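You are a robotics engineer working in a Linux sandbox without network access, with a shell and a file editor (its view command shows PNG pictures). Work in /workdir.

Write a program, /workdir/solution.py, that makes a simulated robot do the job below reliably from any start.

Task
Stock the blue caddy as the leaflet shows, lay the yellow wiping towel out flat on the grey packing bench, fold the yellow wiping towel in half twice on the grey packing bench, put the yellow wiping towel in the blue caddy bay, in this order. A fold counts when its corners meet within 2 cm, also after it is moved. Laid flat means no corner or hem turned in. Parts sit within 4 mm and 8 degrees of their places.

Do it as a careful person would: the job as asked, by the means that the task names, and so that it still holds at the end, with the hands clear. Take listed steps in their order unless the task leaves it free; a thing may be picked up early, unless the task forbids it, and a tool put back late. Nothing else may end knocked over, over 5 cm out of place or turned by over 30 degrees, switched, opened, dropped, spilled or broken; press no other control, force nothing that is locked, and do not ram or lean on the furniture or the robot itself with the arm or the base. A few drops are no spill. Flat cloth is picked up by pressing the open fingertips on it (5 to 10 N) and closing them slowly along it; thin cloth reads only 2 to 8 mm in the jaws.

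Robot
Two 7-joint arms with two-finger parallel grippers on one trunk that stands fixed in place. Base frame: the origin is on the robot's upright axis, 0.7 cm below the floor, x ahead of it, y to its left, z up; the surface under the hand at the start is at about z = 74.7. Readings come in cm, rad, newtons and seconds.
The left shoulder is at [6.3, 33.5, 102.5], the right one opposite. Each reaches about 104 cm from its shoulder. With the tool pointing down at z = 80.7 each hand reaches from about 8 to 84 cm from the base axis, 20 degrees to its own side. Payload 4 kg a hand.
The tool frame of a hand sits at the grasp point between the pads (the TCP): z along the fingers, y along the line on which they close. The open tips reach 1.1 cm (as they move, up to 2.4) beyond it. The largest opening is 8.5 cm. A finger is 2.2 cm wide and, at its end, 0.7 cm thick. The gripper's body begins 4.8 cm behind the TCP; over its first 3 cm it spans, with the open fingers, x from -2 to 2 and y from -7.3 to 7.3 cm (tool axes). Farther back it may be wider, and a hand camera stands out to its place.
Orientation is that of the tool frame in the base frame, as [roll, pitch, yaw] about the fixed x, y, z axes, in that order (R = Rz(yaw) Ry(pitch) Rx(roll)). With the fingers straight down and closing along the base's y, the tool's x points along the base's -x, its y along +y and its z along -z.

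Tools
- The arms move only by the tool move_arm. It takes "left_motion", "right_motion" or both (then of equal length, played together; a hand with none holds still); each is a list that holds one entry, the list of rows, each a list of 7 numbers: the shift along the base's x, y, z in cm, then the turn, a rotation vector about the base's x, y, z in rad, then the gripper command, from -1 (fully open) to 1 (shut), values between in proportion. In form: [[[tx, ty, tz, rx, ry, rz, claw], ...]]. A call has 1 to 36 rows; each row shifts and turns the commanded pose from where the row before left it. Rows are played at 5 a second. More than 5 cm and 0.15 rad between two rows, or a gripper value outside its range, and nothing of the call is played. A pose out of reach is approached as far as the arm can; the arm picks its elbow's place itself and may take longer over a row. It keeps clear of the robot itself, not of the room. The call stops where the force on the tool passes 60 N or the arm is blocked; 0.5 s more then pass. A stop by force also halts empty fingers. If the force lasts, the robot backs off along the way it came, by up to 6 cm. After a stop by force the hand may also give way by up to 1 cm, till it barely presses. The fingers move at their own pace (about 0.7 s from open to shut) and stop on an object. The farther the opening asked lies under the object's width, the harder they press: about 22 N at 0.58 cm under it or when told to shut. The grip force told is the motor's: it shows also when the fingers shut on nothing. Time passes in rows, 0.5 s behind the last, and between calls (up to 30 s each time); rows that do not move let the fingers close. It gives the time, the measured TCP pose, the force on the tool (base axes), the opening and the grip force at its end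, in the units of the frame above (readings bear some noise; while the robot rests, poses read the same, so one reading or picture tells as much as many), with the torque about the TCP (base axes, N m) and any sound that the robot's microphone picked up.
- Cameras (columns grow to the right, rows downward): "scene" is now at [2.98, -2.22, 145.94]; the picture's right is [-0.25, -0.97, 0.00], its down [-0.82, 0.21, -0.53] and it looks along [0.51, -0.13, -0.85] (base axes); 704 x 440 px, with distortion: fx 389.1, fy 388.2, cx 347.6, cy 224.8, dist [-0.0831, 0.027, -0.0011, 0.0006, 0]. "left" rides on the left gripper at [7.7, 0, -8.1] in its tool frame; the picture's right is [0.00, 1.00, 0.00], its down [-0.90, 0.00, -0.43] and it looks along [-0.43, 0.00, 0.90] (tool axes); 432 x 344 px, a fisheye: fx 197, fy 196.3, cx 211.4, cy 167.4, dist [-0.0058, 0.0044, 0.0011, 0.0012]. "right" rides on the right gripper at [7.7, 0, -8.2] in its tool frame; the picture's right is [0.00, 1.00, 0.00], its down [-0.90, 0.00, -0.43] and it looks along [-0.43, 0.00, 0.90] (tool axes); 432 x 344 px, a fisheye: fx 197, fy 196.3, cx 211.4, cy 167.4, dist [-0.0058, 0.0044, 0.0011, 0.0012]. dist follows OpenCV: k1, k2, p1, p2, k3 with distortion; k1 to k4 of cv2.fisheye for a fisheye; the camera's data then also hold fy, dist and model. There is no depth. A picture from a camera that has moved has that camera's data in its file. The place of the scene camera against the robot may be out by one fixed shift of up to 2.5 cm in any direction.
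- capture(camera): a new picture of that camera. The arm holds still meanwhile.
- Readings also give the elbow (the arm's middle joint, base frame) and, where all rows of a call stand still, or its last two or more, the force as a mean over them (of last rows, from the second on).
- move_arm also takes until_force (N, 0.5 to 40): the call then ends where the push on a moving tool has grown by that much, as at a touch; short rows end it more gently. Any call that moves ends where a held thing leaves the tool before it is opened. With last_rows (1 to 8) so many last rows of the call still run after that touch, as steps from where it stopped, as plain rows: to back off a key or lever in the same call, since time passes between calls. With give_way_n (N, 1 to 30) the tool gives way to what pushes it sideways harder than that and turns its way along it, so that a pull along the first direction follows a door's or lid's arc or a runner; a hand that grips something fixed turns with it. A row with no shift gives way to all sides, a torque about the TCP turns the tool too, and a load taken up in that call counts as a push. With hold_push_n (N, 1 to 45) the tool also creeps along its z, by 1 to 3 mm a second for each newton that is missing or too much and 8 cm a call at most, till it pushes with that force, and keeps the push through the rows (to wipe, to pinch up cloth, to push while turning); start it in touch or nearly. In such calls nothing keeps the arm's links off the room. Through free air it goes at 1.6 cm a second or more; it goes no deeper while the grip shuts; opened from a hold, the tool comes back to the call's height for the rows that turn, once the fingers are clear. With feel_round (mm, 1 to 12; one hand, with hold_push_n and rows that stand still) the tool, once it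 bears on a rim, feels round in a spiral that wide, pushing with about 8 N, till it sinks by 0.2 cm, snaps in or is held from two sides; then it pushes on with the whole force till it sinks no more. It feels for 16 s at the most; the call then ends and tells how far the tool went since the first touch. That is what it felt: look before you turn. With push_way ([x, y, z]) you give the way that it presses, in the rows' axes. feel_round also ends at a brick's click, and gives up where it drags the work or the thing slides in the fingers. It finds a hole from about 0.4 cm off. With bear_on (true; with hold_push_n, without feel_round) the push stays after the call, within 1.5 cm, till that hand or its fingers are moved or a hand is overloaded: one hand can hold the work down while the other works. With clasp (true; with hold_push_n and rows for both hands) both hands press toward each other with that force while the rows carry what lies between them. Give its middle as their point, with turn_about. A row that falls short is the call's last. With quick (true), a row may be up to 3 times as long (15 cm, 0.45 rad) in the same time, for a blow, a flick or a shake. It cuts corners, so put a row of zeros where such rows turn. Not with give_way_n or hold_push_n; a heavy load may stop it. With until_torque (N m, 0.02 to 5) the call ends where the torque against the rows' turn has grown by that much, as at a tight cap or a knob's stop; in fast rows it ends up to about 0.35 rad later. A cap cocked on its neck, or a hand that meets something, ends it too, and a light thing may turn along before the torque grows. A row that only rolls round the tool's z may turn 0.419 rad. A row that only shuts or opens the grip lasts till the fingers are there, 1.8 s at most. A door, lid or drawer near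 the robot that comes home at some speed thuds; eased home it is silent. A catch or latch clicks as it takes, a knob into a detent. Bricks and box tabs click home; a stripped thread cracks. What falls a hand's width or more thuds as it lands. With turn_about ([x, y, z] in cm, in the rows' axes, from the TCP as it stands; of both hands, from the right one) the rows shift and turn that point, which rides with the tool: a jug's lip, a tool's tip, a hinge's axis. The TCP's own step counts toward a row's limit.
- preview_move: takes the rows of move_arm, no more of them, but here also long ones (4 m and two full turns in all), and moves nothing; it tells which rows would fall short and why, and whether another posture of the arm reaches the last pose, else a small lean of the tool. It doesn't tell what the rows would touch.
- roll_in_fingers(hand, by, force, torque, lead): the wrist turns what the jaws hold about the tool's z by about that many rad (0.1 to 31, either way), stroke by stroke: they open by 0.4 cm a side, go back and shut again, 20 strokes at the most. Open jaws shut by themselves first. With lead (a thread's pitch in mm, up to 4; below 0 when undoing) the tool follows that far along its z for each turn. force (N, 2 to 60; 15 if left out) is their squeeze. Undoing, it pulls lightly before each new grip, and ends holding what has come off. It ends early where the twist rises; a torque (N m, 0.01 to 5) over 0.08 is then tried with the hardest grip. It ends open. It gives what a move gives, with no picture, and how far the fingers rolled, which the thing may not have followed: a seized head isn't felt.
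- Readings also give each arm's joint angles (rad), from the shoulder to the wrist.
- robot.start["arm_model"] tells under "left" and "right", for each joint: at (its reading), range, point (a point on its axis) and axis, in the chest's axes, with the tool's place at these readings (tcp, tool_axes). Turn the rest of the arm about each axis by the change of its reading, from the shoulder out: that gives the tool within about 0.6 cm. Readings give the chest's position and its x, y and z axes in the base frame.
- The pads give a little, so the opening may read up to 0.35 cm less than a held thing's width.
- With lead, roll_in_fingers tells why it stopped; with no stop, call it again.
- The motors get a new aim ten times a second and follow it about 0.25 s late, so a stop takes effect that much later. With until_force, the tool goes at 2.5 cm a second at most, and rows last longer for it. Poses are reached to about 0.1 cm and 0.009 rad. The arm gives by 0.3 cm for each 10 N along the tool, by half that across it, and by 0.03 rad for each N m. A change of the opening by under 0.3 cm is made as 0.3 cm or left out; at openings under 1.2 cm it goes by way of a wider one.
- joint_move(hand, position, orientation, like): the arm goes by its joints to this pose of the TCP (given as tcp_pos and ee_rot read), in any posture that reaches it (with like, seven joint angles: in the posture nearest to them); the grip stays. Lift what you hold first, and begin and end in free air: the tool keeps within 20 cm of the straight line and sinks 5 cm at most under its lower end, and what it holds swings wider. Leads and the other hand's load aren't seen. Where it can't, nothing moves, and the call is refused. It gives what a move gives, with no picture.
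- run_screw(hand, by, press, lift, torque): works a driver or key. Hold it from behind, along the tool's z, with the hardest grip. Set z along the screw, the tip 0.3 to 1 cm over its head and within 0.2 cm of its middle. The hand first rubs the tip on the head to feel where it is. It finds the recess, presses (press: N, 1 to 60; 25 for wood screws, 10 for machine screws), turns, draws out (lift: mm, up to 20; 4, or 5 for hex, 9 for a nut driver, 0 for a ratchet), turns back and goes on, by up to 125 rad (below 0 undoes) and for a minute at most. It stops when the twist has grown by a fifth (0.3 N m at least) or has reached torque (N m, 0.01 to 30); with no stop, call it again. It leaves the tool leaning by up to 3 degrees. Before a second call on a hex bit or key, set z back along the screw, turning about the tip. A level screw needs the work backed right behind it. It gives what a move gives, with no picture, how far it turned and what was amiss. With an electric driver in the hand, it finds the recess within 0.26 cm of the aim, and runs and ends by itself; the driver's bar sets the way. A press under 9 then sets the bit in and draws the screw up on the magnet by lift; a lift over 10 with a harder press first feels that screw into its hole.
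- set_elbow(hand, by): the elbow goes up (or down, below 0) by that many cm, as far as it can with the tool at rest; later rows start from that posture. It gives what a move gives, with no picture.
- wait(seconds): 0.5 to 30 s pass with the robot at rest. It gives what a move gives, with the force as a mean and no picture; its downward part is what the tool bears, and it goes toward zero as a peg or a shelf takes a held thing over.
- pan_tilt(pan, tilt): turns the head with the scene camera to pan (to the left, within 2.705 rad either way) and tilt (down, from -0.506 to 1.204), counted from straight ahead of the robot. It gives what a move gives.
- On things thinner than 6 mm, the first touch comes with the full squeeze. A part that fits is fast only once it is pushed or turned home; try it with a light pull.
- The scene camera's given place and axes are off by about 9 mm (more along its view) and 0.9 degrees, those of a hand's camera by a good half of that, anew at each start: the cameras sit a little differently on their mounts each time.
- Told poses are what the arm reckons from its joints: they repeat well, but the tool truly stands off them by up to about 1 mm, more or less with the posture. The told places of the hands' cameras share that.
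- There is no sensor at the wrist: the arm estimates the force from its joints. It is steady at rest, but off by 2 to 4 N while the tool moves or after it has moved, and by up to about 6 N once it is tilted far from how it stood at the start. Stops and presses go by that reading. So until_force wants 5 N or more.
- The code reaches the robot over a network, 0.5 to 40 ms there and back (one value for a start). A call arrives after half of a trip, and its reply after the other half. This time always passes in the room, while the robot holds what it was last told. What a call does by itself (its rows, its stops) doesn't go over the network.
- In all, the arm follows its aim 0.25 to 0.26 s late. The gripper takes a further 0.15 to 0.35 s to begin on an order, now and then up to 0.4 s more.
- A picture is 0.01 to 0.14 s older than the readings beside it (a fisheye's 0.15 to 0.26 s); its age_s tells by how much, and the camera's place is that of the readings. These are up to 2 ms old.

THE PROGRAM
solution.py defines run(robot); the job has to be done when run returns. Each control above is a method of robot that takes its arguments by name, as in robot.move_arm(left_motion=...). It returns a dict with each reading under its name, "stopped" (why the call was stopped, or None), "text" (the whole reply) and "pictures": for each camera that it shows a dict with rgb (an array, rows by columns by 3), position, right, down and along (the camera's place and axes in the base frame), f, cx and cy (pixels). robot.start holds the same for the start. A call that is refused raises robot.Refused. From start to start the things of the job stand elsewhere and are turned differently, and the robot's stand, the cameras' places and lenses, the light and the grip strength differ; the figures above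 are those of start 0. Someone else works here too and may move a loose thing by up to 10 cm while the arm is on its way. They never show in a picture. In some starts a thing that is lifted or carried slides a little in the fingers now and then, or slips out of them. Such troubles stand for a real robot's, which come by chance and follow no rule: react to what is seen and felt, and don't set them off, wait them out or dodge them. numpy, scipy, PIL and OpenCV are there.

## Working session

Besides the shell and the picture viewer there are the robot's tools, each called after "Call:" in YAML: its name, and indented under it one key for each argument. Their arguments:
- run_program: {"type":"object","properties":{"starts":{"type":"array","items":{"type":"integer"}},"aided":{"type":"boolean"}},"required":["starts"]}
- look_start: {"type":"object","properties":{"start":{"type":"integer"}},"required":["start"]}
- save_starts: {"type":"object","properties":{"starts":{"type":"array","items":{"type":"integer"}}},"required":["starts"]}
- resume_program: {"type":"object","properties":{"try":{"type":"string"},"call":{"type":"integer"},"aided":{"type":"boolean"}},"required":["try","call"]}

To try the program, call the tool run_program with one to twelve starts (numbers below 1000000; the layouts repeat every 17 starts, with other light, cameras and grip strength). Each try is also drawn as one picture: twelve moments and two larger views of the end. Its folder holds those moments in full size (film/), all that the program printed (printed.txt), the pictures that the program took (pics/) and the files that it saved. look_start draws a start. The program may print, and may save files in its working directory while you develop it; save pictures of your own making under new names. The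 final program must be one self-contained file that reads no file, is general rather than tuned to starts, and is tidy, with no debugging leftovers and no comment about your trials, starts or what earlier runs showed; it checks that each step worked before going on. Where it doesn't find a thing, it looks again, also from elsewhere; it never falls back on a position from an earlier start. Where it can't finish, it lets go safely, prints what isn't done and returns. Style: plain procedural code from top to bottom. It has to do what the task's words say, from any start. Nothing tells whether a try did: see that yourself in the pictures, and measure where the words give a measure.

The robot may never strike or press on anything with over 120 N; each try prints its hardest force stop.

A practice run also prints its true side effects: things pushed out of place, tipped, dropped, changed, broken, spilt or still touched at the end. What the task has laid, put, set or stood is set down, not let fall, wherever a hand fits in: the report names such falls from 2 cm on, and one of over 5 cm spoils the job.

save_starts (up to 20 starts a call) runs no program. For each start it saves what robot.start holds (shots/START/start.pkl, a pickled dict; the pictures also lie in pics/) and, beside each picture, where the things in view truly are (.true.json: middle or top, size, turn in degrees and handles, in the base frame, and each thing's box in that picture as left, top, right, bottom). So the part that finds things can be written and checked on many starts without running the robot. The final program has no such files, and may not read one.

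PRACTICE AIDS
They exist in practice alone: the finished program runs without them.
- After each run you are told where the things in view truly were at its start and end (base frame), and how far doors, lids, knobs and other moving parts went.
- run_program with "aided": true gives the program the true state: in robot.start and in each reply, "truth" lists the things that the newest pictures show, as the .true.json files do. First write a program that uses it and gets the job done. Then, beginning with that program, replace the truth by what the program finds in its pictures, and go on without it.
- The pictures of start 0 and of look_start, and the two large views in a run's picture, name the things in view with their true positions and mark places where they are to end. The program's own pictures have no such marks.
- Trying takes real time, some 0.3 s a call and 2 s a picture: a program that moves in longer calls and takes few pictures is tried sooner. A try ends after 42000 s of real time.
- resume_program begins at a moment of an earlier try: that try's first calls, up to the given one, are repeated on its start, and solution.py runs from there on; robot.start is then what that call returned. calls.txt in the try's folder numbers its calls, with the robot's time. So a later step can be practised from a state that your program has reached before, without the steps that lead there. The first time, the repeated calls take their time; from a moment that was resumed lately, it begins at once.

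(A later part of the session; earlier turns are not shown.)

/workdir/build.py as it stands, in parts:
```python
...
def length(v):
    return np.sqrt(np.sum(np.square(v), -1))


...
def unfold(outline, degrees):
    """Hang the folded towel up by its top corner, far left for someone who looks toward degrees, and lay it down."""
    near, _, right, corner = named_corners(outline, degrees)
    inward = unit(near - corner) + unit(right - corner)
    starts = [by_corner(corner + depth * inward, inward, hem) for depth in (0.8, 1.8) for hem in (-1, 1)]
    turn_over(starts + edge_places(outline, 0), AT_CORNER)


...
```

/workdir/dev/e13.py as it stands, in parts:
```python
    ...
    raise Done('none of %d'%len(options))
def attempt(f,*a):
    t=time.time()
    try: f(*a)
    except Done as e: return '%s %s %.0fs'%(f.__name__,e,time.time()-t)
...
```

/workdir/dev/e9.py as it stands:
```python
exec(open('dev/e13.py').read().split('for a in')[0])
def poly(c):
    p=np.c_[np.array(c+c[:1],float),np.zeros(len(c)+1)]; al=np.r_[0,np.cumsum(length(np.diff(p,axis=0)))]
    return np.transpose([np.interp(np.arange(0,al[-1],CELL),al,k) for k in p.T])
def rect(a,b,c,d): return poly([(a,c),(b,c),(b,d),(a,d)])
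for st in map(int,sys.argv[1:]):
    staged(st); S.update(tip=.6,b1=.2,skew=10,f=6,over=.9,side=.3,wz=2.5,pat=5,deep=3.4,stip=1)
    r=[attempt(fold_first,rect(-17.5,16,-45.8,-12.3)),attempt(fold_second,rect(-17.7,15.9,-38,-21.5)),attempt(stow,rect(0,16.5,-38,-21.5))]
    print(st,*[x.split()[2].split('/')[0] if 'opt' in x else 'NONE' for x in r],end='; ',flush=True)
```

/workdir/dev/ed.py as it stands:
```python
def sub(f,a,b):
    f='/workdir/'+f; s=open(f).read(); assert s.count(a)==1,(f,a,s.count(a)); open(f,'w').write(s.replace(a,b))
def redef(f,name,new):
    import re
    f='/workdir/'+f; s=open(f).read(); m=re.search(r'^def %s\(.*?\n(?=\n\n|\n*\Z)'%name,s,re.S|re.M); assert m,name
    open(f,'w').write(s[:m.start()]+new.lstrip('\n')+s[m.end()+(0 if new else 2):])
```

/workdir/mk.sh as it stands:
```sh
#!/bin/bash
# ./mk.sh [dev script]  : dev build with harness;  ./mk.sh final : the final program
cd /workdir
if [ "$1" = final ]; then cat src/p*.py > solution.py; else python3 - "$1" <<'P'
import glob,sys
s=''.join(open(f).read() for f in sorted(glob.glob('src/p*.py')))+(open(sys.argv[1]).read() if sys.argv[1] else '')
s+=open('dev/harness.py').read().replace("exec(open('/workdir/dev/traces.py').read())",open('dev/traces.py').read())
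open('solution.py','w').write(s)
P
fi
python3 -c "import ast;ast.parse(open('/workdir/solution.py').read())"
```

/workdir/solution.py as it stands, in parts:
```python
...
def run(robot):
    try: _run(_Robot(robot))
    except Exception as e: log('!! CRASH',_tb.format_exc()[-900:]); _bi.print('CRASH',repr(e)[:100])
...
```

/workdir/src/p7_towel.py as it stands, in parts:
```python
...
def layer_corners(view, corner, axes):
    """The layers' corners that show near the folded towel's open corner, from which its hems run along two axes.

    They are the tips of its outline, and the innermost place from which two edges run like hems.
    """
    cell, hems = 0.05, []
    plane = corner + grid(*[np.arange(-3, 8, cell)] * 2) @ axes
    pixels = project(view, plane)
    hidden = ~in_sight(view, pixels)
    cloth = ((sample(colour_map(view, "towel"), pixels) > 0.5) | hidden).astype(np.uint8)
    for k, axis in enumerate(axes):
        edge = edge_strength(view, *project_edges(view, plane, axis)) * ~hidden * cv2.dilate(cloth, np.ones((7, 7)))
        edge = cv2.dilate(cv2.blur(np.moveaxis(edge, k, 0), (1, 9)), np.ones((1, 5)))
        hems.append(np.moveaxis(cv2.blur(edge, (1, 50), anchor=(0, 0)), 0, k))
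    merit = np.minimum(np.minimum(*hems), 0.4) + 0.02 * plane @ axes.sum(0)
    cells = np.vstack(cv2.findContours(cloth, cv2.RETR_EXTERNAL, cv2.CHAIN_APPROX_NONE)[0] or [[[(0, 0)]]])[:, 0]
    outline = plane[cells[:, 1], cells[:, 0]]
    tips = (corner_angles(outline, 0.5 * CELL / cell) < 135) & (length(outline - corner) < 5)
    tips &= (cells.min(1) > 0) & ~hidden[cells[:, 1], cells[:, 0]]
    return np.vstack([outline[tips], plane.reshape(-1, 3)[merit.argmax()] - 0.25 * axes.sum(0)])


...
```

```bash
cd /workdir && python3 - <<'E'
exec(open('/workdir/dev/ed.py').read())
sub('src/p7_towel.py','merit = np.minimum(np.minimum(*hems), 0.4) + 0.02 * plane @ axes.sum(0)','merit = np.minimum(np.minimum(*hems), 0.4) * (length(plane - corner) < 6.5) + 0.02 * plane @ axes.sum(0)')
E
cat dev/e13.py | head -9; sed -i 's/def attempt(/def attempt_(/; s/attempt(\([a-z]\)/attempt_(\1/g' dev/e13.py dev/e9.py; sed -i 's/,attempt_(stow,rect(0,16.5,-38,-21.5))\]/,attempt_(stow,rect(0,16.5,-38,-21.5)),attempt_(unfold,rect(0,16.5,-38,-21.5),0),attempt_(unfold,rect(-14,2.5,-8.5,8),-90)]/' dev/e9.py; time python3 dev/e9.py 0 1 2 3 4 5 6 7 8 9 10 11 12 13 14 15 16 35 42 26 95 46 49 30
```

```text
exec(open('dev/off.py').read())
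class Done(Exception): pass
def pinch(options,kind):
    for i,tr in enumerate(options):
        g=plan_pinch(tr,kind)
        if g: raise Done('opt %d/%d '%(i,len(options))+' '.join(h[0]+str(np.round(tr[h][0][0][:2]))+RR(g[h]) for h in g))
    raise Done('none of %d'%len(options))
def attempt(f,*a):
    t=time.time()
0 0 0 0 0 0; 1 0 0 0 0 0; 2 0 0 0 0 0; 3 0 0 0 0 0; 4 0 0 0 0 0; 5 0 0 0 0 0; 6 0 0 0 0 0; 7 0 0 0 0 0; 8 0 0 0 0 0; 9 0 0 0 0 0; 10 1 0 0 0 0; 11 0 0 0 0 0; 12 0 0 0 0 0; 13 0 0 0 0 0; 14 2 0 0 0 0; 15 0 0 0 0 0; 16 0 0 0 0 0; 35 0 0 0 0 0; 42 0 0 0 0 0; 26 0 0 0 0 0; 95 0 0 0 0 0; 46 0 0 0 0 0; 49 0 0 0 0 0; 
numpy/linalg/_linalg.py:2431: RuntimeWarning: invalid value encountered in det
  r = _umath_linalg.det(a, signature=signature)
Traceback (most recent call last):
  File "/workdir/dev/e9.py", line 8, in <module>
    r=[attempt_(fold_first,rect(-17.5,16,-45.8,-12.3)),attempt_(fold_second,rect(-17.7,15.9,-38,-21.5)),attempt_(stow,rect(0,16.5,-38,-21.5)),attempt_(unfold,rect(0,16.5,-38,-21.5),0),attempt_(unfold,rect(-14,2.5,-8.5,8),-90)]
       ~~~~~~~~^^^^^^^^^^^^^^^^^^^^^^^^^^^^^^^^^^^^^^^
  File "<string>", line 10, in attempt_
  File "/workdir/build.py", line 1964, in fold_first
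    tracks = pinch([tracks for _, tracks in sorted(options, key=lambda option: option[0])], AT_MIDDLE)
  File "<string>", line 5, in pinch
  File "/workdir/build.py", line 1610, in plan_pinch
    balls = follow(hand, tracks[hand], kind, grip)
  File "/workdir/build.py", line 1592, in follow
    q, ease = best_posture(hand, poses)
              ~~~~~~~~~~~~^^^^^^^^^^^^^
  File "/workdir/build.py", line 339, in best_posture
    best = max(best, (q, path_ease(hand, q, poses)), key=lambda option: option[1])
                         ~~~~~~~~~^^^^^^^^^^^^^^^^
  File "/workdir/build.py", line 324, in path_ease
    for p, R in between(start, end, 6.0, 0.25):
                ~~~~~~~^^^^^^^^^^^^^^^^^^^^^^^
  File "/workdir/build.py", line 315, in between
    shift, rotation = end[0] - start[0], turn_of(end[1] @ start[1].T)
                                         ~~~~~~~^^^^^^^^^^^^^^^^^^^^^
  File "/workdir/build.py", line 110, in turn_of
    return Rotation.from_matrix(matrix).as_rotvec()
           ~~~~~~~~~~~~~~~~~~~~^^^^^^^^
  File "scipy/spatial/transform/_rotation.pyx", line 1159, in scipy.spatial.transform._rotation.Rotation.from_matrix
numpy.linalg.LinAlgError: SVD did not converge

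real	1m1.408s
user	1m1.499s
sys	0m0.051s
```

```bash
cd /workdir
./mk.sh "" && python3 -m pyflakes solution.py 2>/dev/null | head
```

```text
(no output)
```

Call:
run_program:
  starts: [100,101,103,104,106,107,108,110,111,112,114,115]
  aided: true

```text
start 100: the program ran to its end; ended at 467 s after 272 calls; force stops 0; side effects: none; picture: runs/058_start100/film.png
truly, at the start (base frame, cm): soda wash bottle middle [89.5, 31.2, 80.0], turned -5.0 degrees; top-up water bottle middle [71.9, 26.2, 81.5], turned -98.0 degrees; terminal grease tub middle [65.0, 34.8, 77.5], turned -98.0 degrees; bulb hydrometer middle [64.0, 27.2, 82.0], turned -98.0 degrees; spare fuse tube middle [46.5, 42.1, 77.6], turned 99.0 degrees; plus post adapter middle [84.5, 33.8, 76.7], turned 145.0 degrees; minus post adapter middle [42.5, 34.7, 76.7], turned 12.0 degrees; terminal brush middle [42.0, 27.8, 78.6], turned -98.0 degrees; yellow wiping towel middle [55.2, -15.7, 76.2], its own corners [[53.0, -19.2, 74.6], [45.3, -13.1, 74.6], [52.9, -6.7, 76.5], [62.5, -28.6, 74.6]], 30% lying open; grey packing bench top [72.5, -29.3, 74.3], turned -98.0 degrees; blue caddy bay top [52.7, 10.9, 74.8], turned -98.0 degrees; blue call-out caddy middle [58.2, 10.2, 76.1], turned -98.0 degrees; blue work t-shirt middle [51.5, -47.9, 78.4], its own corners (two of the hem, then the upper outer ends) [[57.6, -35.1, 74.4], [53.2, -48.2, 74.4], [45.0, -38.4, 74.5], [60.2, -42.1, 74.4]], the middle of its top edge [48.8, -61.6, 75.2], 13% lying open; supplies stand middle [60.5, 31.5, 75.2], turned -98.0 degrees
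truly, at the end (base frame, cm): soda wash bottle middle [89.5, 31.2, 80.0], turned -5.0 degrees; top-up water bottle middle [72.1, 16.0, 81.5], turned -128.0 degrees; terminal grease tub middle [70.4, 39.5, 76.5], turned 82.0 degrees; bulb hydrometer middle [71.6, 10.6, 82.0], turned -98.0 degrees; spare fuse tube middle [46.5, 42.1, 77.6], turned 99.0 degrees; plus post adapter middle [84.5, 33.8, 76.7], turned 145.0 degrees; minus post adapter middle [42.5, 34.7, 76.7], turned 12.0 degrees; terminal brush middle [42.0, 27.8, 78.6], turned -98.0 degrees; yellow wiping towel middle [55.2, -15.7, 76.2], its own corners [[53.0, -19.2, 74.6], [45.3, -13.1, 74.6], [52.9, -6.7, 76.5], [62.5, -28.6, 74.6]], 30% lying open; grey packing bench top [72.5, -29.3, 74.3], turned -98.0 degrees; blue caddy bay top [52.7, 10.9, 74.8], turned -98.0 degrees; blue work t-shirt middle [51.5, -47.9, 78.4], its own corners (two of the hem, then the upper outer ends) [[57.6, -35.1, 74.4], [53.2, -48.2, 74.4], [45.0, -38.4, 74.5], [60.2, -42.1, 74.4]], the middle of its top edge [48.8, -61.6, 75.2], 13% lying open; supplies stand middle [60.5, 31.4, 75.2], turned -98.0 degrees; blue call-out caddy middle [58.2, 10.2, 76.1], turned -98.0 degrees
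grease tub: the fingers lost their hold; looking again
grease tub: there is no room to grip the grease tub; looking again
grease tub: there is no room to grip the grease tub; looking again
grease tub: there is no room to grip the grease tub; looking again
grease tub: there is no room to grip the grease tub; looking again
grease tub: there is no room to grip the grease tub; looking again
grease tub: there is no room to grip the grease tub; looking again
Stopped, as the grease tub could not be brought into its hole.  Not done: stocking the grease tub, stocking the soda bottle, stocking the minus adapter, stocking the plus adapter, stocking the fuse tube, stocking the brush, folding and stowing the towel.

start 101: the program ran to its end; ended at 602 s after 375 calls; force stops 0; side effects: none; picture: runs/058_start101/film.png
truly, at the start (base frame, cm): soda wash bottle middle [81.4, 35.7, 80.4], turned -110.0 degrees; top-up water bottle middle [61.7, 39.7, 81.9], turned -89.0 degrees; terminal grease tub middle [53.6, 47.2, 77.9], turned -89.0 degrees; bulb hydrometer middle [53.7, 39.6, 82.4], turned -89.0 degrees; spare fuse tube middle [31.7, 38.8, 78.0], turned 103.0 degrees; plus post adapter middle [45.7, 39.5, 77.6], turned -89.0 degrees; minus post adapter middle [35.4, 51.6, 77.1], turned 9.0 degrees; terminal brush middle [62.2, 46.8, 79.5], turned 139.0 degrees; yellow wiping towel middle [51.3, -4.2, 76.6], its own corners [[49.7, -8.0, 75.0], [41.2, -3.1, 75.0], [47.7, 4.4, 76.9], [60.5, -15.9, 75.0]], 30% lying open; grey packing bench top [70.4, -15.1, 74.7], turned -89.0 degrees; blue caddy bay top [45.0, 21.8, 75.2], turned -89.0 degrees; supplies stand middle [49.7, 43.3, 75.6], turned -89.0 degrees; blue call-out caddy middle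 [50.5, 21.8, 76.5], turned -89.0 degrees
truly, at the end (base frame, cm): soda wash bottle middle [63.6, 19.4, 80.9], turned -95.0 degrees; top-up water bottle middle [63.6, 29.6, 81.9], turned -88.0 degrees; terminal grease tub middle [63.8, 14.1, 77.9], turned -89.0 degrees; bulb hydrometer middle [63.5, 24.3, 82.4], turned -89.0 degrees; spare fuse tube middle [44.2, 27.1, 78.5], turned 102.0 degrees; plus post adapter middle [58.0, 29.6, 77.6], turned -89.0 degrees; minus post adapter middle [57.9, 24.4, 77.6], turned -36.0 degrees; terminal brush middle [62.2, 46.8, 79.5], turned 139.0 degrees; yellow wiping towel middle [51.3, -4.2, 76.6], its own corners [[49.7, -8.0, 75.0], [41.2, -3.1, 75.0], [47.7, 4.4, 76.9], [60.5, -15.9, 75.0]], 30% lying open; grey packing bench top [70.4, -15.1, 74.7], turned -89.0 degrees; blue caddy bay top [45.0, 21.8, 75.2], turned -89.0 degrees; blue work t-shirt middle [52.3, -36.6, 78.8], its own corners (two of the hem, then the upper outer ends) [[56.5, -23.0, 74.8], [54.2, -36.6, 74.8], [44.6, -28.1, 74.9], [60.1, -29.6, 74.8]], the middle of its top edge [51.7, -50.6, 75.6], 13% lying open; supplies stand middle [49.7, 43.3, 75.6], turned -89.0 degrees; blue call-out caddy middle [50.5, 21.8, 76.5], turned -89.0 degrees
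fuse tube: the fingers lost their hold; looking again
fuse tube: the minus adapter is not where it was; looking again
fuse tube: the minus adapter is not where it was; looking again
fuse tube: the minus adapter is not where it was; looking again
fuse tube: the minus adapter is not where it was; looking again
fuse tube: the minus adapter is not where it was; looking again
fuse tube: the minus adapter is not where it was; looking again
Stopped, as the fuse tube could not be brought into its hole.  Not done: stocking the fuse tube, stocking the brush, folding and stowing the towel.

start 103: the program ran to its end; ended at 464 s after 272 calls; force stops 0; side effects: none; picture: runs/058_start103/film.png
truly, at the start (base frame, cm): soda wash bottle middle [85.7, 31.0, 80.4], turned -1.0 degrees; top-up water bottle middle [69.7, 30.8, 81.9], turned -95.0 degrees; terminal grease tub middle [78.9, 34.8, 77.4], turned -80.0 degrees; bulb hydrometer middle [61.7, 31.5, 82.4], turned -95.0 degrees; spare fuse tube middle [41.2, 39.7, 78.0], turned 42.0 degrees; plus post adapter middle [53.7, 32.2, 77.6], turned -95.0 degrees; minus post adapter middle [69.3, 38.4, 77.6], turned 116.0 degrees; terminal brush middle [38.5, 31.1, 79.0], turned 28.0 degrees; yellow wiping towel middle [55.1, -11.8, 76.6], its own corners [[53.1, -15.4, 75.0], [45.1, -9.7, 75.0], [52.3, -3.0, 76.9], [63.1, -24.4, 75.0]], 30% lying open; grey packing bench top [73.1, -24.5, 74.7], turned -95.0 degrees; blue caddy bay top [51.3, 14.6, 75.2], turned -95.0 degrees; supplies stand middle [58.0, 35.6, 75.6], turned -95.0 degrees; blue call-out caddy middle [56.7, 14.2, 76.5], turned -95.0 degrees; blue work t-shirt middle [53.0, -44.2, 78.8], its own corners (two of the hem, then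 the upper outer ends) [[58.5, -31.1, 74.8], [54.8, -44.4, 74.8], [46.1, -35.0, 74.9], [61.4, -37.9, 74.8]], the middle of its top edge [50.9, -58.0, 75.6], 13% lying open
truly, at the end (base frame, cm): soda wash bottle middle [85.7, 31.0, 80.4], turned -1.0 degrees; top-up water bottle middle [70.5, 20.6, 81.9], turned -95.0 degrees; terminal grease tub middle [73.3, 34.0, 78.7], turned -102.0 degrees; bulb hydrometer middle [70.1, 15.3, 82.4], turned -94.0 degrees; spare fuse tube middle [41.2, 39.7, 78.0], turned 42.0 degrees; plus post adapter middle [53.7, 32.2, 77.6], turned -95.0 degrees; minus post adapter middle [69.3, 38.4, 77.6], turned 116.0 degrees; terminal brush middle [38.5, 31.1, 79.0], turned 28.0 degrees; yellow wiping towel middle [55.1, -11.8, 76.6], its own corners [[53.1, -15.4, 75.0], [45.1, -9.7, 75.0], [52.3, -3.0, 76.9], [63.1, -24.4, 75.0]], 30% lying open; grey packing bench top [73.1, -24.5, 74.7], turned -95.0 degrees; blue caddy bay top [51.3, 14.6, 75.2], turned -95.0 degrees; blue work t-shirt middle [53.0, -44.2, 78.8], its own corners (two of the hem, then the upper outer ends) [[58.5, -31.1, 74.8], [54.8, -44.4, 74.8], [46.1, -35.0, 74.9], [61.4, -37.9, 74.8]], the middle of its top edge [50.9, -58.0, 75.6], 13% lying open; supplies stand middle [58.0, 35.6, 75.6], turned -95.0 degrees; blue call-out caddy middle [56.7, 14.2, 76.5], turned -95.0 degrees
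grease tub: the fingers lost their hold; looking again
grease tub: there is no room to grip the grease tub; looking again
grease tub: there is no room to grip the grease tub; looking again
grease tub: there is no room to grip the grease tub; looking again
grease tub: there is no room to grip the grease tub; looking again
grease tub: there is no room to grip the grease tub; looking again
grease tub: there is no room to grip the grease tub; looking again
Stopped, as the grease tub could not be brought into its hole.  Not done: stocking the grease tub, stocking the soda bottle, stocking the minus adapter, stocking the plus adapter, stocking the fuse tube, stocking the brush, folding and stowing the towel.

start 104: the program ran to its end; ended at 936 s after 477 calls; force stops 0; side effects: none; picture: runs/058_start104/film.png
truly, at the start (base frame, cm): soda wash bottle middle [63.9, 44.8, 79.6], turned -100.0 degrees; top-up water bottle middle [83.6, 45.8, 80.1], turned -147.0 degrees; terminal grease tub middle [56.0, 52.5, 76.6], turned -88.0 degrees; bulb hydrometer middle [82.7, 53.8, 80.6], turned -138.0 degrees; spare fuse tube middle [34.0, 48.8, 76.7], turned 151.0 degrees; plus post adapter middle [48.2, 44.7, 76.3], turned -88.0 degrees; minus post adapter middle [33.2, 55.5, 75.8], turned 107.0 degrees; terminal brush middle [40.3, 44.5, 78.2], turned -88.0 degrees; yellow wiping towel middle [54.6, 1.2, 75.3], its own corners [[53.0, -2.7, 73.7], [44.5, 2.1, 73.7], [50.9, 9.6, 75.6], [64.0, -10.4, 73.7]], 30% lying open; grey packing bench top [73.9, -9.4, 73.4], turned -88.0 degrees; blue caddy bay top [47.8, 27.0, 73.9], turned -88.0 degrees; blue work t-shirt middle [56.2, -31.2, 77.5], its own corners (two of the hem, then the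 upper outer ends) [[60.2, -17.6, 73.5], [58.0, -31.2, 73.5], [48.3, -22.9, 73.6], [63.8, -24.1, 73.5]], the middle of its top edge [55.8, -45.2, 74.3], 13% lying open; supplies stand middle [52.1, 48.6, 74.3], turned -88.0 degrees; blue call-out caddy middle [53.3, 27.1, 75.2], turned -88.0 degrees
truly, at the end (base frame, cm): soda wash bottle middle [66.6, 24.8, 79.6], turned -130.0 degrees; top-up water bottle middle [66.3, 35.1, 80.6], turned -177.0 degrees; terminal grease tub middle [66.7, 19.6, 76.6], turned -94.0 degrees; bulb hydrometer middle [66.4, 29.8, 81.1], turned -138.0 degrees; spare fuse tube middle [61.0, 19.5, 77.2], turned 150.0 degrees; plus post adapter middle [60.6, 34.9, 76.3], turned -88.0 degrees; minus post adapter middle [60.8, 29.9, 76.3], turned 61.0 degrees; terminal brush middle [61.0, 24.7, 78.2], turned -89.0 degrees; yellow wiping towel middle [47.0, 28.0, 75.1], its own corners [[38.8, 20.7, 74.2], [38.0, 20.7, 74.7], [37.7, 21.3, 75.4], [39.5, 21.1, 75.9]], 26% lying open; grey packing bench top [73.9, -9.4, 73.4], turned -88.0 degrees; blue caddy bay top [47.8, 27.0, 73.9], turned -88.0 degrees; supplies stand middle [52.1, 48.6, 74.3], turned -88.0 degrees; blue call-out caddy middle [53.3, 27.2, 75.2], turned -88.0 degrees; blue work t-shirt middle [56.2, -31.2, 77.5], its own corners (two of the hem, then the upper outer ends) [[59.7, -17.5, 73.5], [58.0, -31.2, 73.5], [48.3, -22.9, 73.7], [63.8, -24.1, 73.5]], the middle of its top edge [55.8, -45.2, 74.3], 13% lying open
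towel: the towel is no longer where it was; looking again
The caddy is stocked, and the towel lies folded in its bay.

start 106: the program ran to its end; ended at 1866 s after 840 calls; force stops 0; side effects: work tee was pushed out of place; wiping towel is still touched; picture: runs/058_start106/film.png
truly, at the start (base frame, cm): soda wash bottle middle [62.4, 48.5, 80.5], turned -87.0 degrees; top-up water bottle middle [62.8, 40.9, 81.5], turned -87.0 degrees; terminal grease tub middle [54.4, 48.0, 77.4], turned -87.0 degrees; bulb hydrometer middle [54.8, 40.4, 81.9], turned -87.0 degrees; spare fuse tube middle [46.4, 47.6, 78.1], turned -87.0 degrees; plus post adapter middle [73.7, 35.5, 76.6], turned 34.0 degrees; minus post adapter middle [31.5, 40.0, 76.6], turned 2.0 degrees; terminal brush middle [38.8, 39.5, 79.0], turned -87.0 degrees; yellow wiping towel middle [54.7, -3.1, 76.1], its own corners [[53.2, -7.1, 74.5], [44.5, -2.6, 74.5], [50.6, 5.2, 76.5], [64.5, -14.3, 74.5]], 30% lying open; grey packing bench top [74.4, -12.9, 74.2], turned -86.0 degrees; blue caddy bay top [46.8, 22.4, 74.7], turned -86.0 degrees; supplies stand middle [50.6, 44.0, 75.2], turned -87.0 degrees; blue call-out caddy middle [52.3, 22.8, 76.0], turned -86.0 degrees; blue work t-shirt middle [57.6, -35.5, 78.3], its own corners (two of the hem, then the upper outer ends) [[61.0, -21.6, 74.4], [59.5, -35.4, 74.3], [49.4, -27.5, 74.5], [65.0, -28.0, 74.3]], the middle of its top edge [57.8, -49.4, 75.1], 13% lying open
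truly, at the end (base frame, cm): soda wash bottle middle [65.7, 21.1, 80.5], turned -86.0 degrees; top-up water bottle middle [64.8, 31.2, 81.5], turned -87.0 degrees; terminal grease tub middle [65.9, 15.8, 77.4], turned -97.0 degrees; bulb hydrometer middle [65.2, 25.9, 81.9], turned -87.0 degrees; spare fuse tube middle [60.3, 15.3, 78.1], turned -42.0 degrees; plus post adapter middle [59.2, 30.9, 77.1], turned 34.0 degrees; minus post adapter middle [59.6, 25.9, 77.1], turned -28.0 degrees; terminal brush middle [60.0, 20.7, 79.0], turned -87.0 degrees; yellow wiping towel middle [53.4, -5.9, 75.5], its own corners [[36.0, 9.9, 74.7], [69.3, 7.9, 74.5], [71.5, -17.9, 74.5], [39.1, -22.9, 79.9]], 89% lying open; grey packing bench top [74.4, -12.9, 74.2], turned -86.0 degrees; blue caddy bay top [46.8, 22.4, 74.7], turned -86.0 degrees; blue call-out caddy middle [52.3, 22.8, 76.0], turned -86.0 degrees; blue work t-shirt middle [49.3, -26.8, 76.6], its own corners (two of the hem, then the upper outer ends) [[60.1, -21.3, 74.4], [53.3, -37.2, 75.1], [45.3, -12.3, 74.9], [64.3, -29.7, 74.3]], the middle of its top edge [40.7, -32.5, 74.4], 20% lying open; supplies stand middle [50.6, 44.0, 75.2], turned -87.0 degrees; call-out leaflet middle [100.8, 35.3, 87.5], turned -86.0 degrees
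towel: the towel is no longer where it was; looking again
towel: its corners do not meet in the bay; beginning anew
towel: the towel cannot be reached there; looking again
towel: the towel cannot be reached there; looking again
CRASH RuntimeError('dev limit')

start 107: the program ran to its end; ended at 2125 s after 860 calls; force stops 0; side effects: wiping towel is still touched; picture: runs/058_start107/film.png
truly, at the start (base frame, cm): soda wash bottle middle [75.1, 48.1, 79.4], turned -31.0 degrees; top-up water bottle middle [63.2, 50.7, 80.9], turned -77.0 degrees; terminal grease tub middle [53.7, 56.3, 76.8], turned -77.0 degrees; bulb hydrometer middle [70.4, 63.5, 80.8], turned 100.0 degrees; spare fuse tube middle [34.7, 43.6, 77.0], turned -173.0 degrees; plus post adapter middle [47.6, 47.1, 76.5], turned -77.0 degrees; minus post adapter middle [38.1, 52.7, 76.5], turned -77.0 degrees; terminal brush middle [32.7, 51.7, 77.9], turned -46.0 degrees; yellow wiping towel middle [62.3, 5.6, 75.5], its own corners [[61.5, 1.5, 73.9], [52.2, 4.5, 73.9], [57.0, 13.2, 75.8], [73.8, -3.9, 73.9]], 30% lying open; grey packing bench top [83.3, -1.0, 73.6], turned -77.0 degrees; blue caddy bay top [50.6, 29.6, 74.1], turned -77.0 degrees; supplies stand middle [50.6, 51.7, 74.6], turned -77.0 degrees; blue call-out caddy middle [56.0, 30.8, 75.4], turned -77.0 degrees
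truly, at the end (base frame, cm): soda wash bottle middle [69.4, 31.2, 79.9], turned -29.0 degrees; top-up water bottle middle [67.2, 41.1, 80.9], turned -77.0 degrees; terminal grease tub middle [70.7, 26.1, 76.8], turned -89.0 degrees; bulb hydrometer middle [68.4, 36.1, 81.3], turned 100.0 degrees; spare fuse tube middle [65.3, 24.8, 77.5], turned -173.0 degrees; plus post adapter middle [61.7, 40.0, 76.5], turned -76.0 degrees; minus post adapter middle [62.8, 35.0, 76.5], turned -137.0 degrees; terminal brush middle [63.8, 29.9, 78.4], turned -60.0 degrees; yellow wiping towel middle [52.9, 3.3, 96.0], its own corners [[60.3, 11.4, 106.8], [58.3, 17.1, 82.4], [48.2, -10.1, 79.4], [54.2, -10.2, 106.5]], 21% lying open; grey packing bench top [83.3, -1.0, 73.6], turned -77.0 degrees; blue caddy bay top [50.6, 29.6, 74.1], turned -77.0 degrees; blue work t-shirt middle [70.1, -25.7, 77.6], its own corners (two of the hem, then the upper outer ends) [[70.8, -11.0, 73.9], [72.0, -25.5, 73.7], [60.8, -19.0, 74.0], [76.3, -17.4, 73.7]], the middle of its top edge [72.5, -39.7, 74.5], 13% lying open; blue call-out caddy middle [55.9, 30.9, 75.4], turned -77.0 degrees
towel: the towel cannot be reached there; looking again
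towel: the towel cannot be reached there; looking again
towel: the fingers lost their hold; looking again
towel: its first fold is not even; beginning anew
towel: the fingers lost their hold; looking again
towel: the right hand did not get the towel; looking again
towel: the towel cannot be reached there; looking again
CRASH RuntimeError('dev limit')

start 108: the program ran to its end; ended at 479 s after 335 calls; force stops 0; side effects: kit plus is still touched; picture: runs/058_start108/film.png
truly, at the start (base frame, cm): soda wash bottle middle [54.9, 60.2, 79.6], turned -82.0 degrees; top-up water bottle middle [56.0, 52.7, 80.6], turned -82.0 degrees; terminal grease tub middle [73.5, 63.9, 76.1], turned -81.0 degrees; bulb hydrometer middle [47.4, 60.3, 81.1], turned -15.0 degrees; spare fuse tube middle [69.9, 46.6, 76.7], turned -4.0 degrees; plus post adapter middle [40.1, 50.4, 76.3], turned -82.0 degrees; minus post adapter middle [25.4, 52.8, 75.8], turned 109.0 degrees; terminal brush middle [26.8, 45.8, 77.7], turned 154.0 degrees; yellow wiping towel middle [51.2, 7.9, 75.3], its own corners [[50.0, 3.8, 73.6], [41.0, 7.7, 73.6], [46.6, 15.9, 75.6], [61.8, -2.6, 73.6]], 30% lying open; grey packing bench top [71.6, -0.5, 73.4], turned -82.0 degrees; blue caddy bay top [41.7, 32.8, 73.9], turned -82.0 degrees; supplies stand middle [43.5, 54.7, 74.3], turned -82.0 degrees; blue call-out caddy middle [47.0, 33.5, 75.2], turned -82.0 degrees; blue work t-shirt middle [56.3, -24.2, 77.5], its own corners (two of the hem, then the upper outer ends) [[58.8, -10.2, 73.5], [58.1, -24.0, 73.5], [47.6, -16.8, 73.6], [63.1, -16.2, 73.5]], the middle of its top edge [57.4, -38.1, 74.3], 13% lying open
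truly, at the end (base frame, cm): soda wash bottle middle [60.5, 32.7, 79.6], turned -81.0 degrees; top-up water bottle middle [59.0, 42.8, 80.6], turned -81.0 degrees; terminal grease tub middle [61.2, 27.6, 76.6], turned -65.0 degrees; bulb hydrometer middle [59.9, 37.7, 81.1], turned -15.0 degrees; spare fuse tube middle [69.9, 46.6, 76.7], turned -4.0 degrees; plus post adapter middle [51.9, 37.6, 90.4], turned -84.0 degrees; minus post adapter middle [54.2, 37.3, 76.3], turned 49.0 degrees; terminal brush middle [26.8, 45.8, 77.7], turned 154.0 degrees; yellow wiping towel middle [51.2, 7.9, 75.3], its own corners [[50.0, 3.8, 73.6], [41.0, 7.7, 73.6], [46.6, 15.9, 75.6], [61.8, -2.6, 73.6]], 30% lying open; grey packing bench top [71.6, -0.5, 73.4], turned -82.0 degrees; blue caddy bay top [41.7, 32.8, 73.9], turned -82.0 degrees; blue call-out caddy middle [47.1, 33.5, 75.2], turned -82.0 degrees; supplies stand middle [43.5, 54.7, 74.3], turned -82.0 degrees; blue work t-shirt middle [56.3, -24.2, 77.5], its own corners (two of the hem, then the upper outer ends) [[58.8, -10.2, 73.5], [58.1, -24.0, 73.5], [47.6, -16.8, 73.6], [63.1, -16.2, 73.5]], the middle of its top edge [57.4, -38.1, 74.3], 13% lying open
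plus adapter: the plus adapter does not go into its hole; looking again
plus adapter: a move was stopped: stopped in row 10 (left hand): the arm was blocked (upper arm on something outside); the commanded pose is now the measured one; looking again
Stopped, as a move was stopped: stopped in row 6 (left hand): the arm was blocked (upper arm on something outside); the commanded pose is now the measured one.  Not done: stocking the plus adapter, stocking the fuse tube, stocking the brush, folding and stowing the towel.

start 110: the program ran to its end; ended at 368 s after 284 calls; force stops 0; side effects: kit minus is still touched; picture: runs/058_start110/film.png
truly, at the start (base frame, cm): soda wash bottle middle [63.9, 48.8, 79.9], turned -86.0 degrees; top-up water bottle middle [64.4, 41.2, 80.9], turned -86.0 degrees; terminal grease tub middle [80.9, 45.9, 76.4], turned 164.0 degrees; bulb hydrometer middle [55.9, 46.9, 81.4], turned -62.0 degrees; spare fuse tube middle [55.7, 53.1, 77.0], turned -132.0 degrees; plus post adapter middle [35.9, 35.6, 76.1], turned -1.0 degrees; minus post adapter middle [72.6, 45.9, 76.1], turned -85.0 degrees; terminal brush middle [34.4, 47.5, 78.0], turned 51.0 degrees; yellow wiping towel middle [56.2, -3.1, 75.6], its own corners [[54.8, -7.0, 74.0], [46.0, -2.5, 74.0], [52.2, 5.2, 75.9], [66.0, -14.4, 74.0]], 30% lying open; grey packing bench top [75.9, -13.0, 73.7], turned -86.0 degrees; blue caddy bay top [48.6, 22.4, 74.2], turned -86.0 degrees; supplies stand middle [52.2, 44.2, 74.6], turned -86.0 degrees; blue work t-shirt middle [58.9, -35.5, 77.8], its own corners (two of the hem, then the upper outer ends) [[62.4, -21.7, 73.9], [60.7, -35.4, 73.8], [50.7, -27.4, 73.9], [66.3, -28.1, 73.8]],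 the middle of its top edge [58.9, -49.5, 74.6], 13% lying open; blue call-out caddy middle [54.0, 22.8, 75.5], turned -86.0 degrees
truly, at the end (base frame, cm): soda wash bottle middle [67.3, 20.9, 79.9], turned -87.0 degrees; top-up water bottle middle [66.8, 31.2, 80.9], turned -86.0 degrees; terminal grease tub middle [67.7, 15.8, 76.9], turned 164.0 degrees; bulb hydrometer middle [67.0, 25.8, 81.4], turned -62.0 degrees; spare fuse tube middle [55.7, 53.1, 77.0], turned -132.0 degrees; plus post adapter middle [35.9, 35.6, 76.1], turned -1.0 degrees; minus post adapter middle [49.2, 22.3, 91.6], turned -76.0 degrees; terminal brush middle [34.4, 47.5, 78.0], turned 51.0 degrees; yellow wiping towel middle [56.2, -3.1, 75.6], its own corners [[54.8, -7.0, 74.0], [46.0, -2.5, 74.0], [52.2, 5.2, 75.9], [66.0, -14.4, 74.0]], 30% lying open; grey packing bench top [75.9, -13.0, 73.7], turned -86.0 degrees; blue caddy bay top [48.6, 22.4, 74.2], turned -86.0 degrees; blue call-out caddy middle [54.0, 22.8, 75.5], turned -86.0 degrees; supplies stand middle [52.2, 44.2, 74.6], turned -86.0 degrees; blue work t-shirt middle [58.9, -35.5, 77.8], its own corners (two of the hem, then the upper outer ends) [[62.4, -21.7, 73.9], [60.7, -35.4, 73.8], [50.7, -27.4, 73.9], [66.3, -28.1, 73.8]], the middle of its top edge [58.9, -49.5, 74.6], 13% lying open
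minus adapter: the minus adapter does not go into its hole; looking again
Stopped, as a pose was out of reach.  Not done: stocking the minus adapter, stocking the plus adapter, stocking the fuse tube, stocking the brush, folding and stowing the towel.

start 111: the program ran to its end; ended at 594 s after 400 calls; force stops 0; side effects: none; picture: runs/058_start111/film.png
truly, at the start (base frame, cm): soda wash bottle middle [77.8, 36.7, 80.5], turned -174.0 degrees; top-up water bottle middle [56.5, 43.9, 82.0], turned -90.0 degrees; terminal grease tub middle [48.4, 51.4, 78.0], turned -90.0 degrees; bulb hydrometer middle [73.3, 42.8, 82.0], turned 78.0 degrees; spare fuse tube middle [27.0, 55.9, 78.1], turned 176.0 degrees; plus post adapter middle [40.5, 43.7, 77.7], turned -90.0 degrees; minus post adapter middle [47.0, 56.5, 77.2], turned -132.0 degrees; terminal brush middle [26.0, 43.6, 79.1], turned 118.0 degrees; yellow wiping towel middle [45.8, 0.1, 76.7], its own corners [[44.1, -3.7, 75.1], [35.7, 1.2, 75.1], [42.3, 8.6, 77.0], [54.9, -11.7, 75.1]], 30% lying open; grey packing bench top [64.9, -10.9, 74.8], turned -90.0 degrees; blue caddy bay top [39.6, 26.0, 75.3], turned -90.0 degrees; supplies stand middle [44.4, 47.6, 75.7], turned -90.0 degrees; blue call-out caddy middle [45.1, 26.1, 76.6], turned -90.0 degrees; blue work t-shirt middle [46.7, -32.4, 78.9], its own corners (two of the hem, then the upper outer ends) [[50.9, -18.8, 75.0], [48.5, -32.4, 74.9], [39.0, -23.9, 75.0], [54.5, -25.4, 74.9]], the middle of its top edge [45.9, -46.3, 75.7], 13% lying open
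truly, at the end (base frame, cm): soda wash bottle middle [58.3, 23.4, 81.0], turned -159.0 degrees; top-up water bottle middle [58.3, 33.7, 82.0], turned -89.0 degrees; terminal grease tub middle [58.2, 18.4, 78.0], turned -89.0 degrees; bulb hydrometer middle [58.3, 28.5, 82.5], turned 78.0 degrees; spare fuse tube middle [27.0, 55.9, 78.1], turned 176.0 degrees; plus post adapter middle [51.7, 34.9, 79.0], turned -93.0 degrees; minus post adapter middle [52.7, 28.8, 77.7], turned -178.0 degrees; terminal brush middle [26.0, 43.6, 79.1], turned 118.0 degrees; yellow wiping towel middle [45.8, 0.1, 76.7], its own corners [[44.1, -3.7, 75.1], [35.7, 1.2, 75.1], [42.3, 8.6, 77.0], [54.9, -11.7, 75.1]], 30% lying open; grey packing bench top [64.9, -10.9, 74.8], turned -90.0 degrees; blue caddy bay top [39.6, 26.0, 75.3], turned -90.0 degrees; blue work t-shirt middle [46.7, -32.4, 78.9], its own corners (two of the hem, then the upper outer ends) [[50.9, -18.8, 75.0], [48.5, -32.4, 74.9], [39.0, -23.9, 75.0], [54.5, -25.4, 74.9]], the middle of its top edge [45.9, -46.3, 75.7], 13% lying open; supplies stand middle [44.4, 47.6, 75.7], turned -90.0 degrees; blue call-out caddy middle [45.1, 26.1, 76.6], turned -90.0 degrees; folded blue t-shirt middle [69.7, -63.1, 77.7], turned -88.0 degrees; folded blue t-shirt middle [71.4, -62.6, 75.7], turned -91.0 degrees
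plus adapter: the plus adapter is not where it was; looking again
plus adapter: there is no room to grip the plus adapter; looking again
plus adapter: there is no room to grip the plus adapter; looking again
plus adapter: there is no room to grip the plus adapter; looking again
plus adapter: there is no room to grip the plus adapter; looking again
plus adapter: there is no room to grip the plus adapter; looking again
Stopped, as the plus adapter could not be brought into its hole.  Not done: stocking the plus adapter, stocking the fuse tube, stocking the brush, folding and stowing the towel.

start 112: the program ran to its end; ended at 1641 s after 744 calls; force stops 0; side effects: none; picture: runs/058_start112/film.png
truly, at the start (base frame, cm): soda wash bottle middle [44.5, 72.1, 81.0], turned 62.0 degrees; top-up water bottle middle [55.6, 86.9, 81.5], turned 60.0 degrees; terminal grease tub middle [33.6, 74.6, 77.9], turned -59.0 degrees; bulb hydrometer middle [37.5, 68.1, 82.4], turned -59.0 degrees; spare fuse tube middle [26.7, 70.4, 78.6], turned -59.0 degrees; plus post adapter middle [58.2, 72.2, 77.1], turned 17.0 degrees; minus post adapter middle [18.0, 70.3, 77.1], turned 21.0 degrees; terminal brush middle [18.3, 56.6, 79.0], turned -132.0 degrees; yellow wiping towel middle [57.7, 29.2, 76.6], its own corners [[58.3, 25.1, 75.0], [48.5, 25.0, 75.0], [50.3, 34.7, 77.0], [71.6, 23.8, 75.0]], 30% lying open; grey packing bench top [79.8, 29.6, 74.7], turned -59.0 degrees; blue caddy bay top [39.1, 48.3, 75.2], turned -59.0 degrees; blue call-out caddy middle [43.8, 51.1, 76.5], turned -59.0 degrees; supplies stand middle [32.1, 69.2, 75.7], turned -59.0 degrees; blue work t-shirt middle [75.2, 1.8, 78.8], its own corners (two of the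 hem, then the upper outer ends) [[71.9, 15.7, 74.9], [76.8, 2.7, 74.9], [64.2, 5.2, 75.0], [78.3, 11.8, 74.8]], the middle of its top edge [81.7, -10.5, 75.6], 13% lying open
truly, at the end (base frame, cm): soda wash bottle middle [56.5, 55.6, 81.0], turned 33.0 degrees; top-up water bottle middle [51.2, 64.4, 82.0], turned -1.0 degrees; terminal grease tub middle [59.3, 51.2, 77.9], turned -53.0 degrees; bulb hydrometer middle [53.9, 59.9, 82.4], turned -59.0 degrees; spare fuse tube middle [54.4, 48.4, 78.6], turned -13.0 degrees; plus post adapter middle [46.2, 61.5, 77.6], turned 18.0 degrees; minus post adapter middle [48.9, 57.2, 77.6], turned -39.0 degrees; terminal brush middle [51.7, 52.9, 79.5], turned -180.0 degrees; yellow wiping towel middle [39.7, 46.3, 76.4], its own corners [[50.3, 42.9, 77.2], [50.4, 43.0, 76.0], [49.7, 42.6, 75.5], [50.1, 43.7, 77.5]], 26% lying open; grey packing bench top [79.8, 29.6, 74.7], turned -59.0 degrees; blue caddy bay top [39.1, 48.3, 75.2], turned -59.0 degrees; supplies stand middle [32.1, 69.2, 75.7], turned -59.0 degrees; blue call-out caddy middle [43.8, 51.1, 76.5], turned -59.0 degrees
towel: its second fold is not even; beginning anew
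towel: the towel cannot be reached there; looking again
towel: the left hand did not get the towel; looking again
The caddy is stocked, and the towel lies folded in its bay.

start 114: the program ran to its end; ended at 539 s after 321 calls; force stops 0; side effects: none; picture: runs/058_start114/film.png
truly, at the start (base frame, cm): soda wash bottle middle [49.6, 57.0, 79.5], turned 48.0 degrees; top-up water bottle middle [59.2, 50.9, 80.5], turned -78.0 degrees; terminal grease tub middle [77.2, 54.3, 76.0], turned 114.0 degrees; bulb hydrometer middle [41.5, 55.4, 81.0], turned -9.0 degrees; spare fuse tube middle [67.2, 60.3, 76.6], turned 97.0 degrees; plus post adapter middle [43.6, 47.7, 76.2], turned -78.0 degrees; minus post adapter middle [30.7, 41.2, 75.7], turned -7.0 degrees; terminal brush middle [28.8, 52.2, 77.6], turned 116.0 degrees; yellow wiping towel middle [57.4, 5.9, 75.2], its own corners [[56.5, 1.8, 73.6], [47.3, 5.1, 73.6], [52.3, 13.6, 75.5], [68.7, -3.9, 73.6]], 30% lying open; grey packing bench top [78.3, -1.1, 73.3], turned -78.0 degrees; blue caddy bay top [46.3, 30.1, 73.8], turned -78.0 degrees; supplies stand middle [46.7, 52.2, 74.2], turned -78.0 degrees; blue call-out caddy middle [51.6, 31.3, 75.1], turned -78.0 degrees
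truly, at the end (base frame, cm): soda wash bottle middle [65.1, 31.4, 79.5], turned 48.0 degrees; top-up water bottle middle [63.0, 41.3, 80.5], turned -77.0 degrees; terminal grease tub middle [66.2, 26.2, 76.5], turned 128.0 degrees; bulb hydrometer middle [64.0, 36.2, 81.0], turned -9.0 degrees; spare fuse tube middle [60.7, 25.1, 77.1], turned 97.0 degrees; plus post adapter middle [57.6, 40.2, 76.2], turned -77.0 degrees; minus post adapter middle [58.4, 35.3, 76.2], turned -52.0 degrees; terminal brush middle [59.5, 30.2, 78.1], turned 116.0 degrees; yellow wiping towel middle [49.6, 2.7, 74.6], its own corners [[53.4, 15.0, 73.6], [44.7, 12.3, 74.8], [48.6, -9.9, 75.1], [67.0, -7.5, 73.6]], 45% lying open; grey packing bench top [78.3, -1.1, 73.3], turned -78.0 degrees; blue caddy bay top [46.3, 30.1, 73.8], turned -78.0 degrees; supplies stand middle [46.7, 52.2, 74.2], turned -78.0 degrees; blue call-out caddy middle [51.6, 31.3, 75.1], turned -78.0 degrees; blue work t-shirt middle [64.7, -25.7, 77.4], its own corners (two of the hem, then the upper outer ends) [[66.2, -11.6, 73.4], [66.4, -25.4, 73.4], [55.4, -18.9, 73.5], [70.9, -17.3, 73.4]], the middle of its top edge [66.7, -39.6, 74.2], 13% lying open
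towel: the towel is no longer where it was; looking again
towel: a hand fell short; looking again
Stopped, as a hand fell short.  Not done: folding and stowing the towel.

start 115: the program ran to its end; ended at 478 s after 213 calls; force stops 0; side effects: none; picture: runs/058_start115/film.png
truly, at the start (base frame, cm): soda wash bottle middle [96.1, -5.8, 79.8], turned -30.0 degrees; top-up water bottle middle [108.2, -8.5, 80.8], turned 10.0 degrees; terminal grease tub middle [87.0, 13.5, 77.2], turned -123.0 degrees; bulb hydrometer middle [82.8, 7.2, 81.7], turned -123.0 degrees; spare fuse tube middle [80.3, 17.9, 77.9], turned -123.0 degrees; plus post adapter middle [65.5, 21.2, 76.4], turned 120.0 degrees; minus post adapter middle [72.0, 28.2, 76.4], turned 151.0 degrees; terminal brush middle [69.5, 16.0, 78.8], turned -123.0 degrees; yellow wiping towel middle [56.3, -27.7, 75.9], its own corners [[52.8, -29.9, 74.3], [48.5, -21.1, 74.3], [58.1, -18.6, 76.3], [57.3, -42.6, 74.3]], 30% lying open; grey packing bench top [66.0, -47.4, 74.0], turned -123.0 degrees; blue caddy bay top [65.6, -2.7, 74.5], turned -123.0 degrees; blue work t-shirt middle [38.9, -55.1, 78.1], its own corners (two of the hem, then the upper outer ends) [[50.0, -46.2, 74.2], [40.4, -56.2, 74.1], [37.3, -43.8, 74.3], [49.3, -53.6, 74.1]], the middle of its top edge [30.5, -66.3, 74.9], 13% lying open; supplies stand middle [81.6, 12.5, 75.0], turned -123.0 degrees; blue call-out caddy middle [70.2, -5.7, 75.8], turned -123.0 degrees
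truly, at the end (base frame, cm): soda wash bottle middle [96.1, -5.8, 79.8], turned -30.0 degrees; top-up water bottle middle [108.2, -8.5, 80.8], turned 10.0 degrees; terminal grease tub middle [87.0, 13.5, 77.2], turned -123.0 degrees; bulb hydrometer middle [82.5, -11.2, 81.7], turned -123.0 degrees; spare fuse tube middle [80.3, 17.9, 77.9], turned -123.0 degrees; plus post adapter middle [65.5, 21.2, 76.4], turned 120.0 degrees; minus post adapter middle [72.0, 28.2, 76.4], turned 151.0 degrees; terminal brush middle [69.5, 16.0, 78.8], turned -123.0 degrees; yellow wiping towel middle [56.3, -27.7, 75.9], its own corners [[52.8, -29.9, 74.3], [48.5, -21.1, 74.3], [58.1, -18.6, 76.3], [57.3, -42.6, 74.3]], 30% lying open; grey packing bench top [66.0, -47.4, 74.0], turned -123.0 degrees; blue caddy bay top [65.6, -2.7, 74.5], turned -123.0 degrees; supplies stand middle [81.6, 12.5, 75.0], turned -123.0 degrees; blue call-out caddy middle [70.2, -5.7, 75.8], turned -123.0 degrees; blue work t-shirt middle [38.9, -55.1, 78.1], its own corners (two of the hem, then the upper outer ends) [[50.0, -46.2, 74.2], [40.4, -56.2, 74.1], [37.3, -43.8, 74.3], [49.3, -53.6, 74.1]], the middle of its top edge [30.5, -66.3, 74.9], 13% lying open
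water bottle: there is no room to grip the water bottle; looking again
water bottle: there is no room to grip the water bottle; looking again
water bottle: there is no room to grip the water bottle; looking again
water bottle: there is no room to grip the water bottle; looking again
water bottle: there is no room to grip the water bottle; looking again
water bottle: there is no room to grip the water bottle; looking again
water bottle: there is no room to grip the water bottle; looking again
Stopped, as the water bottle could not be brought into its hole.  Not done: stocking the water bottle, stocking the grease tub, stocking the soda bottle, stocking the minus adapter, stocking the plus adapter, stocking the fuse tube, stocking the brush, folding and stowing the towel.
```

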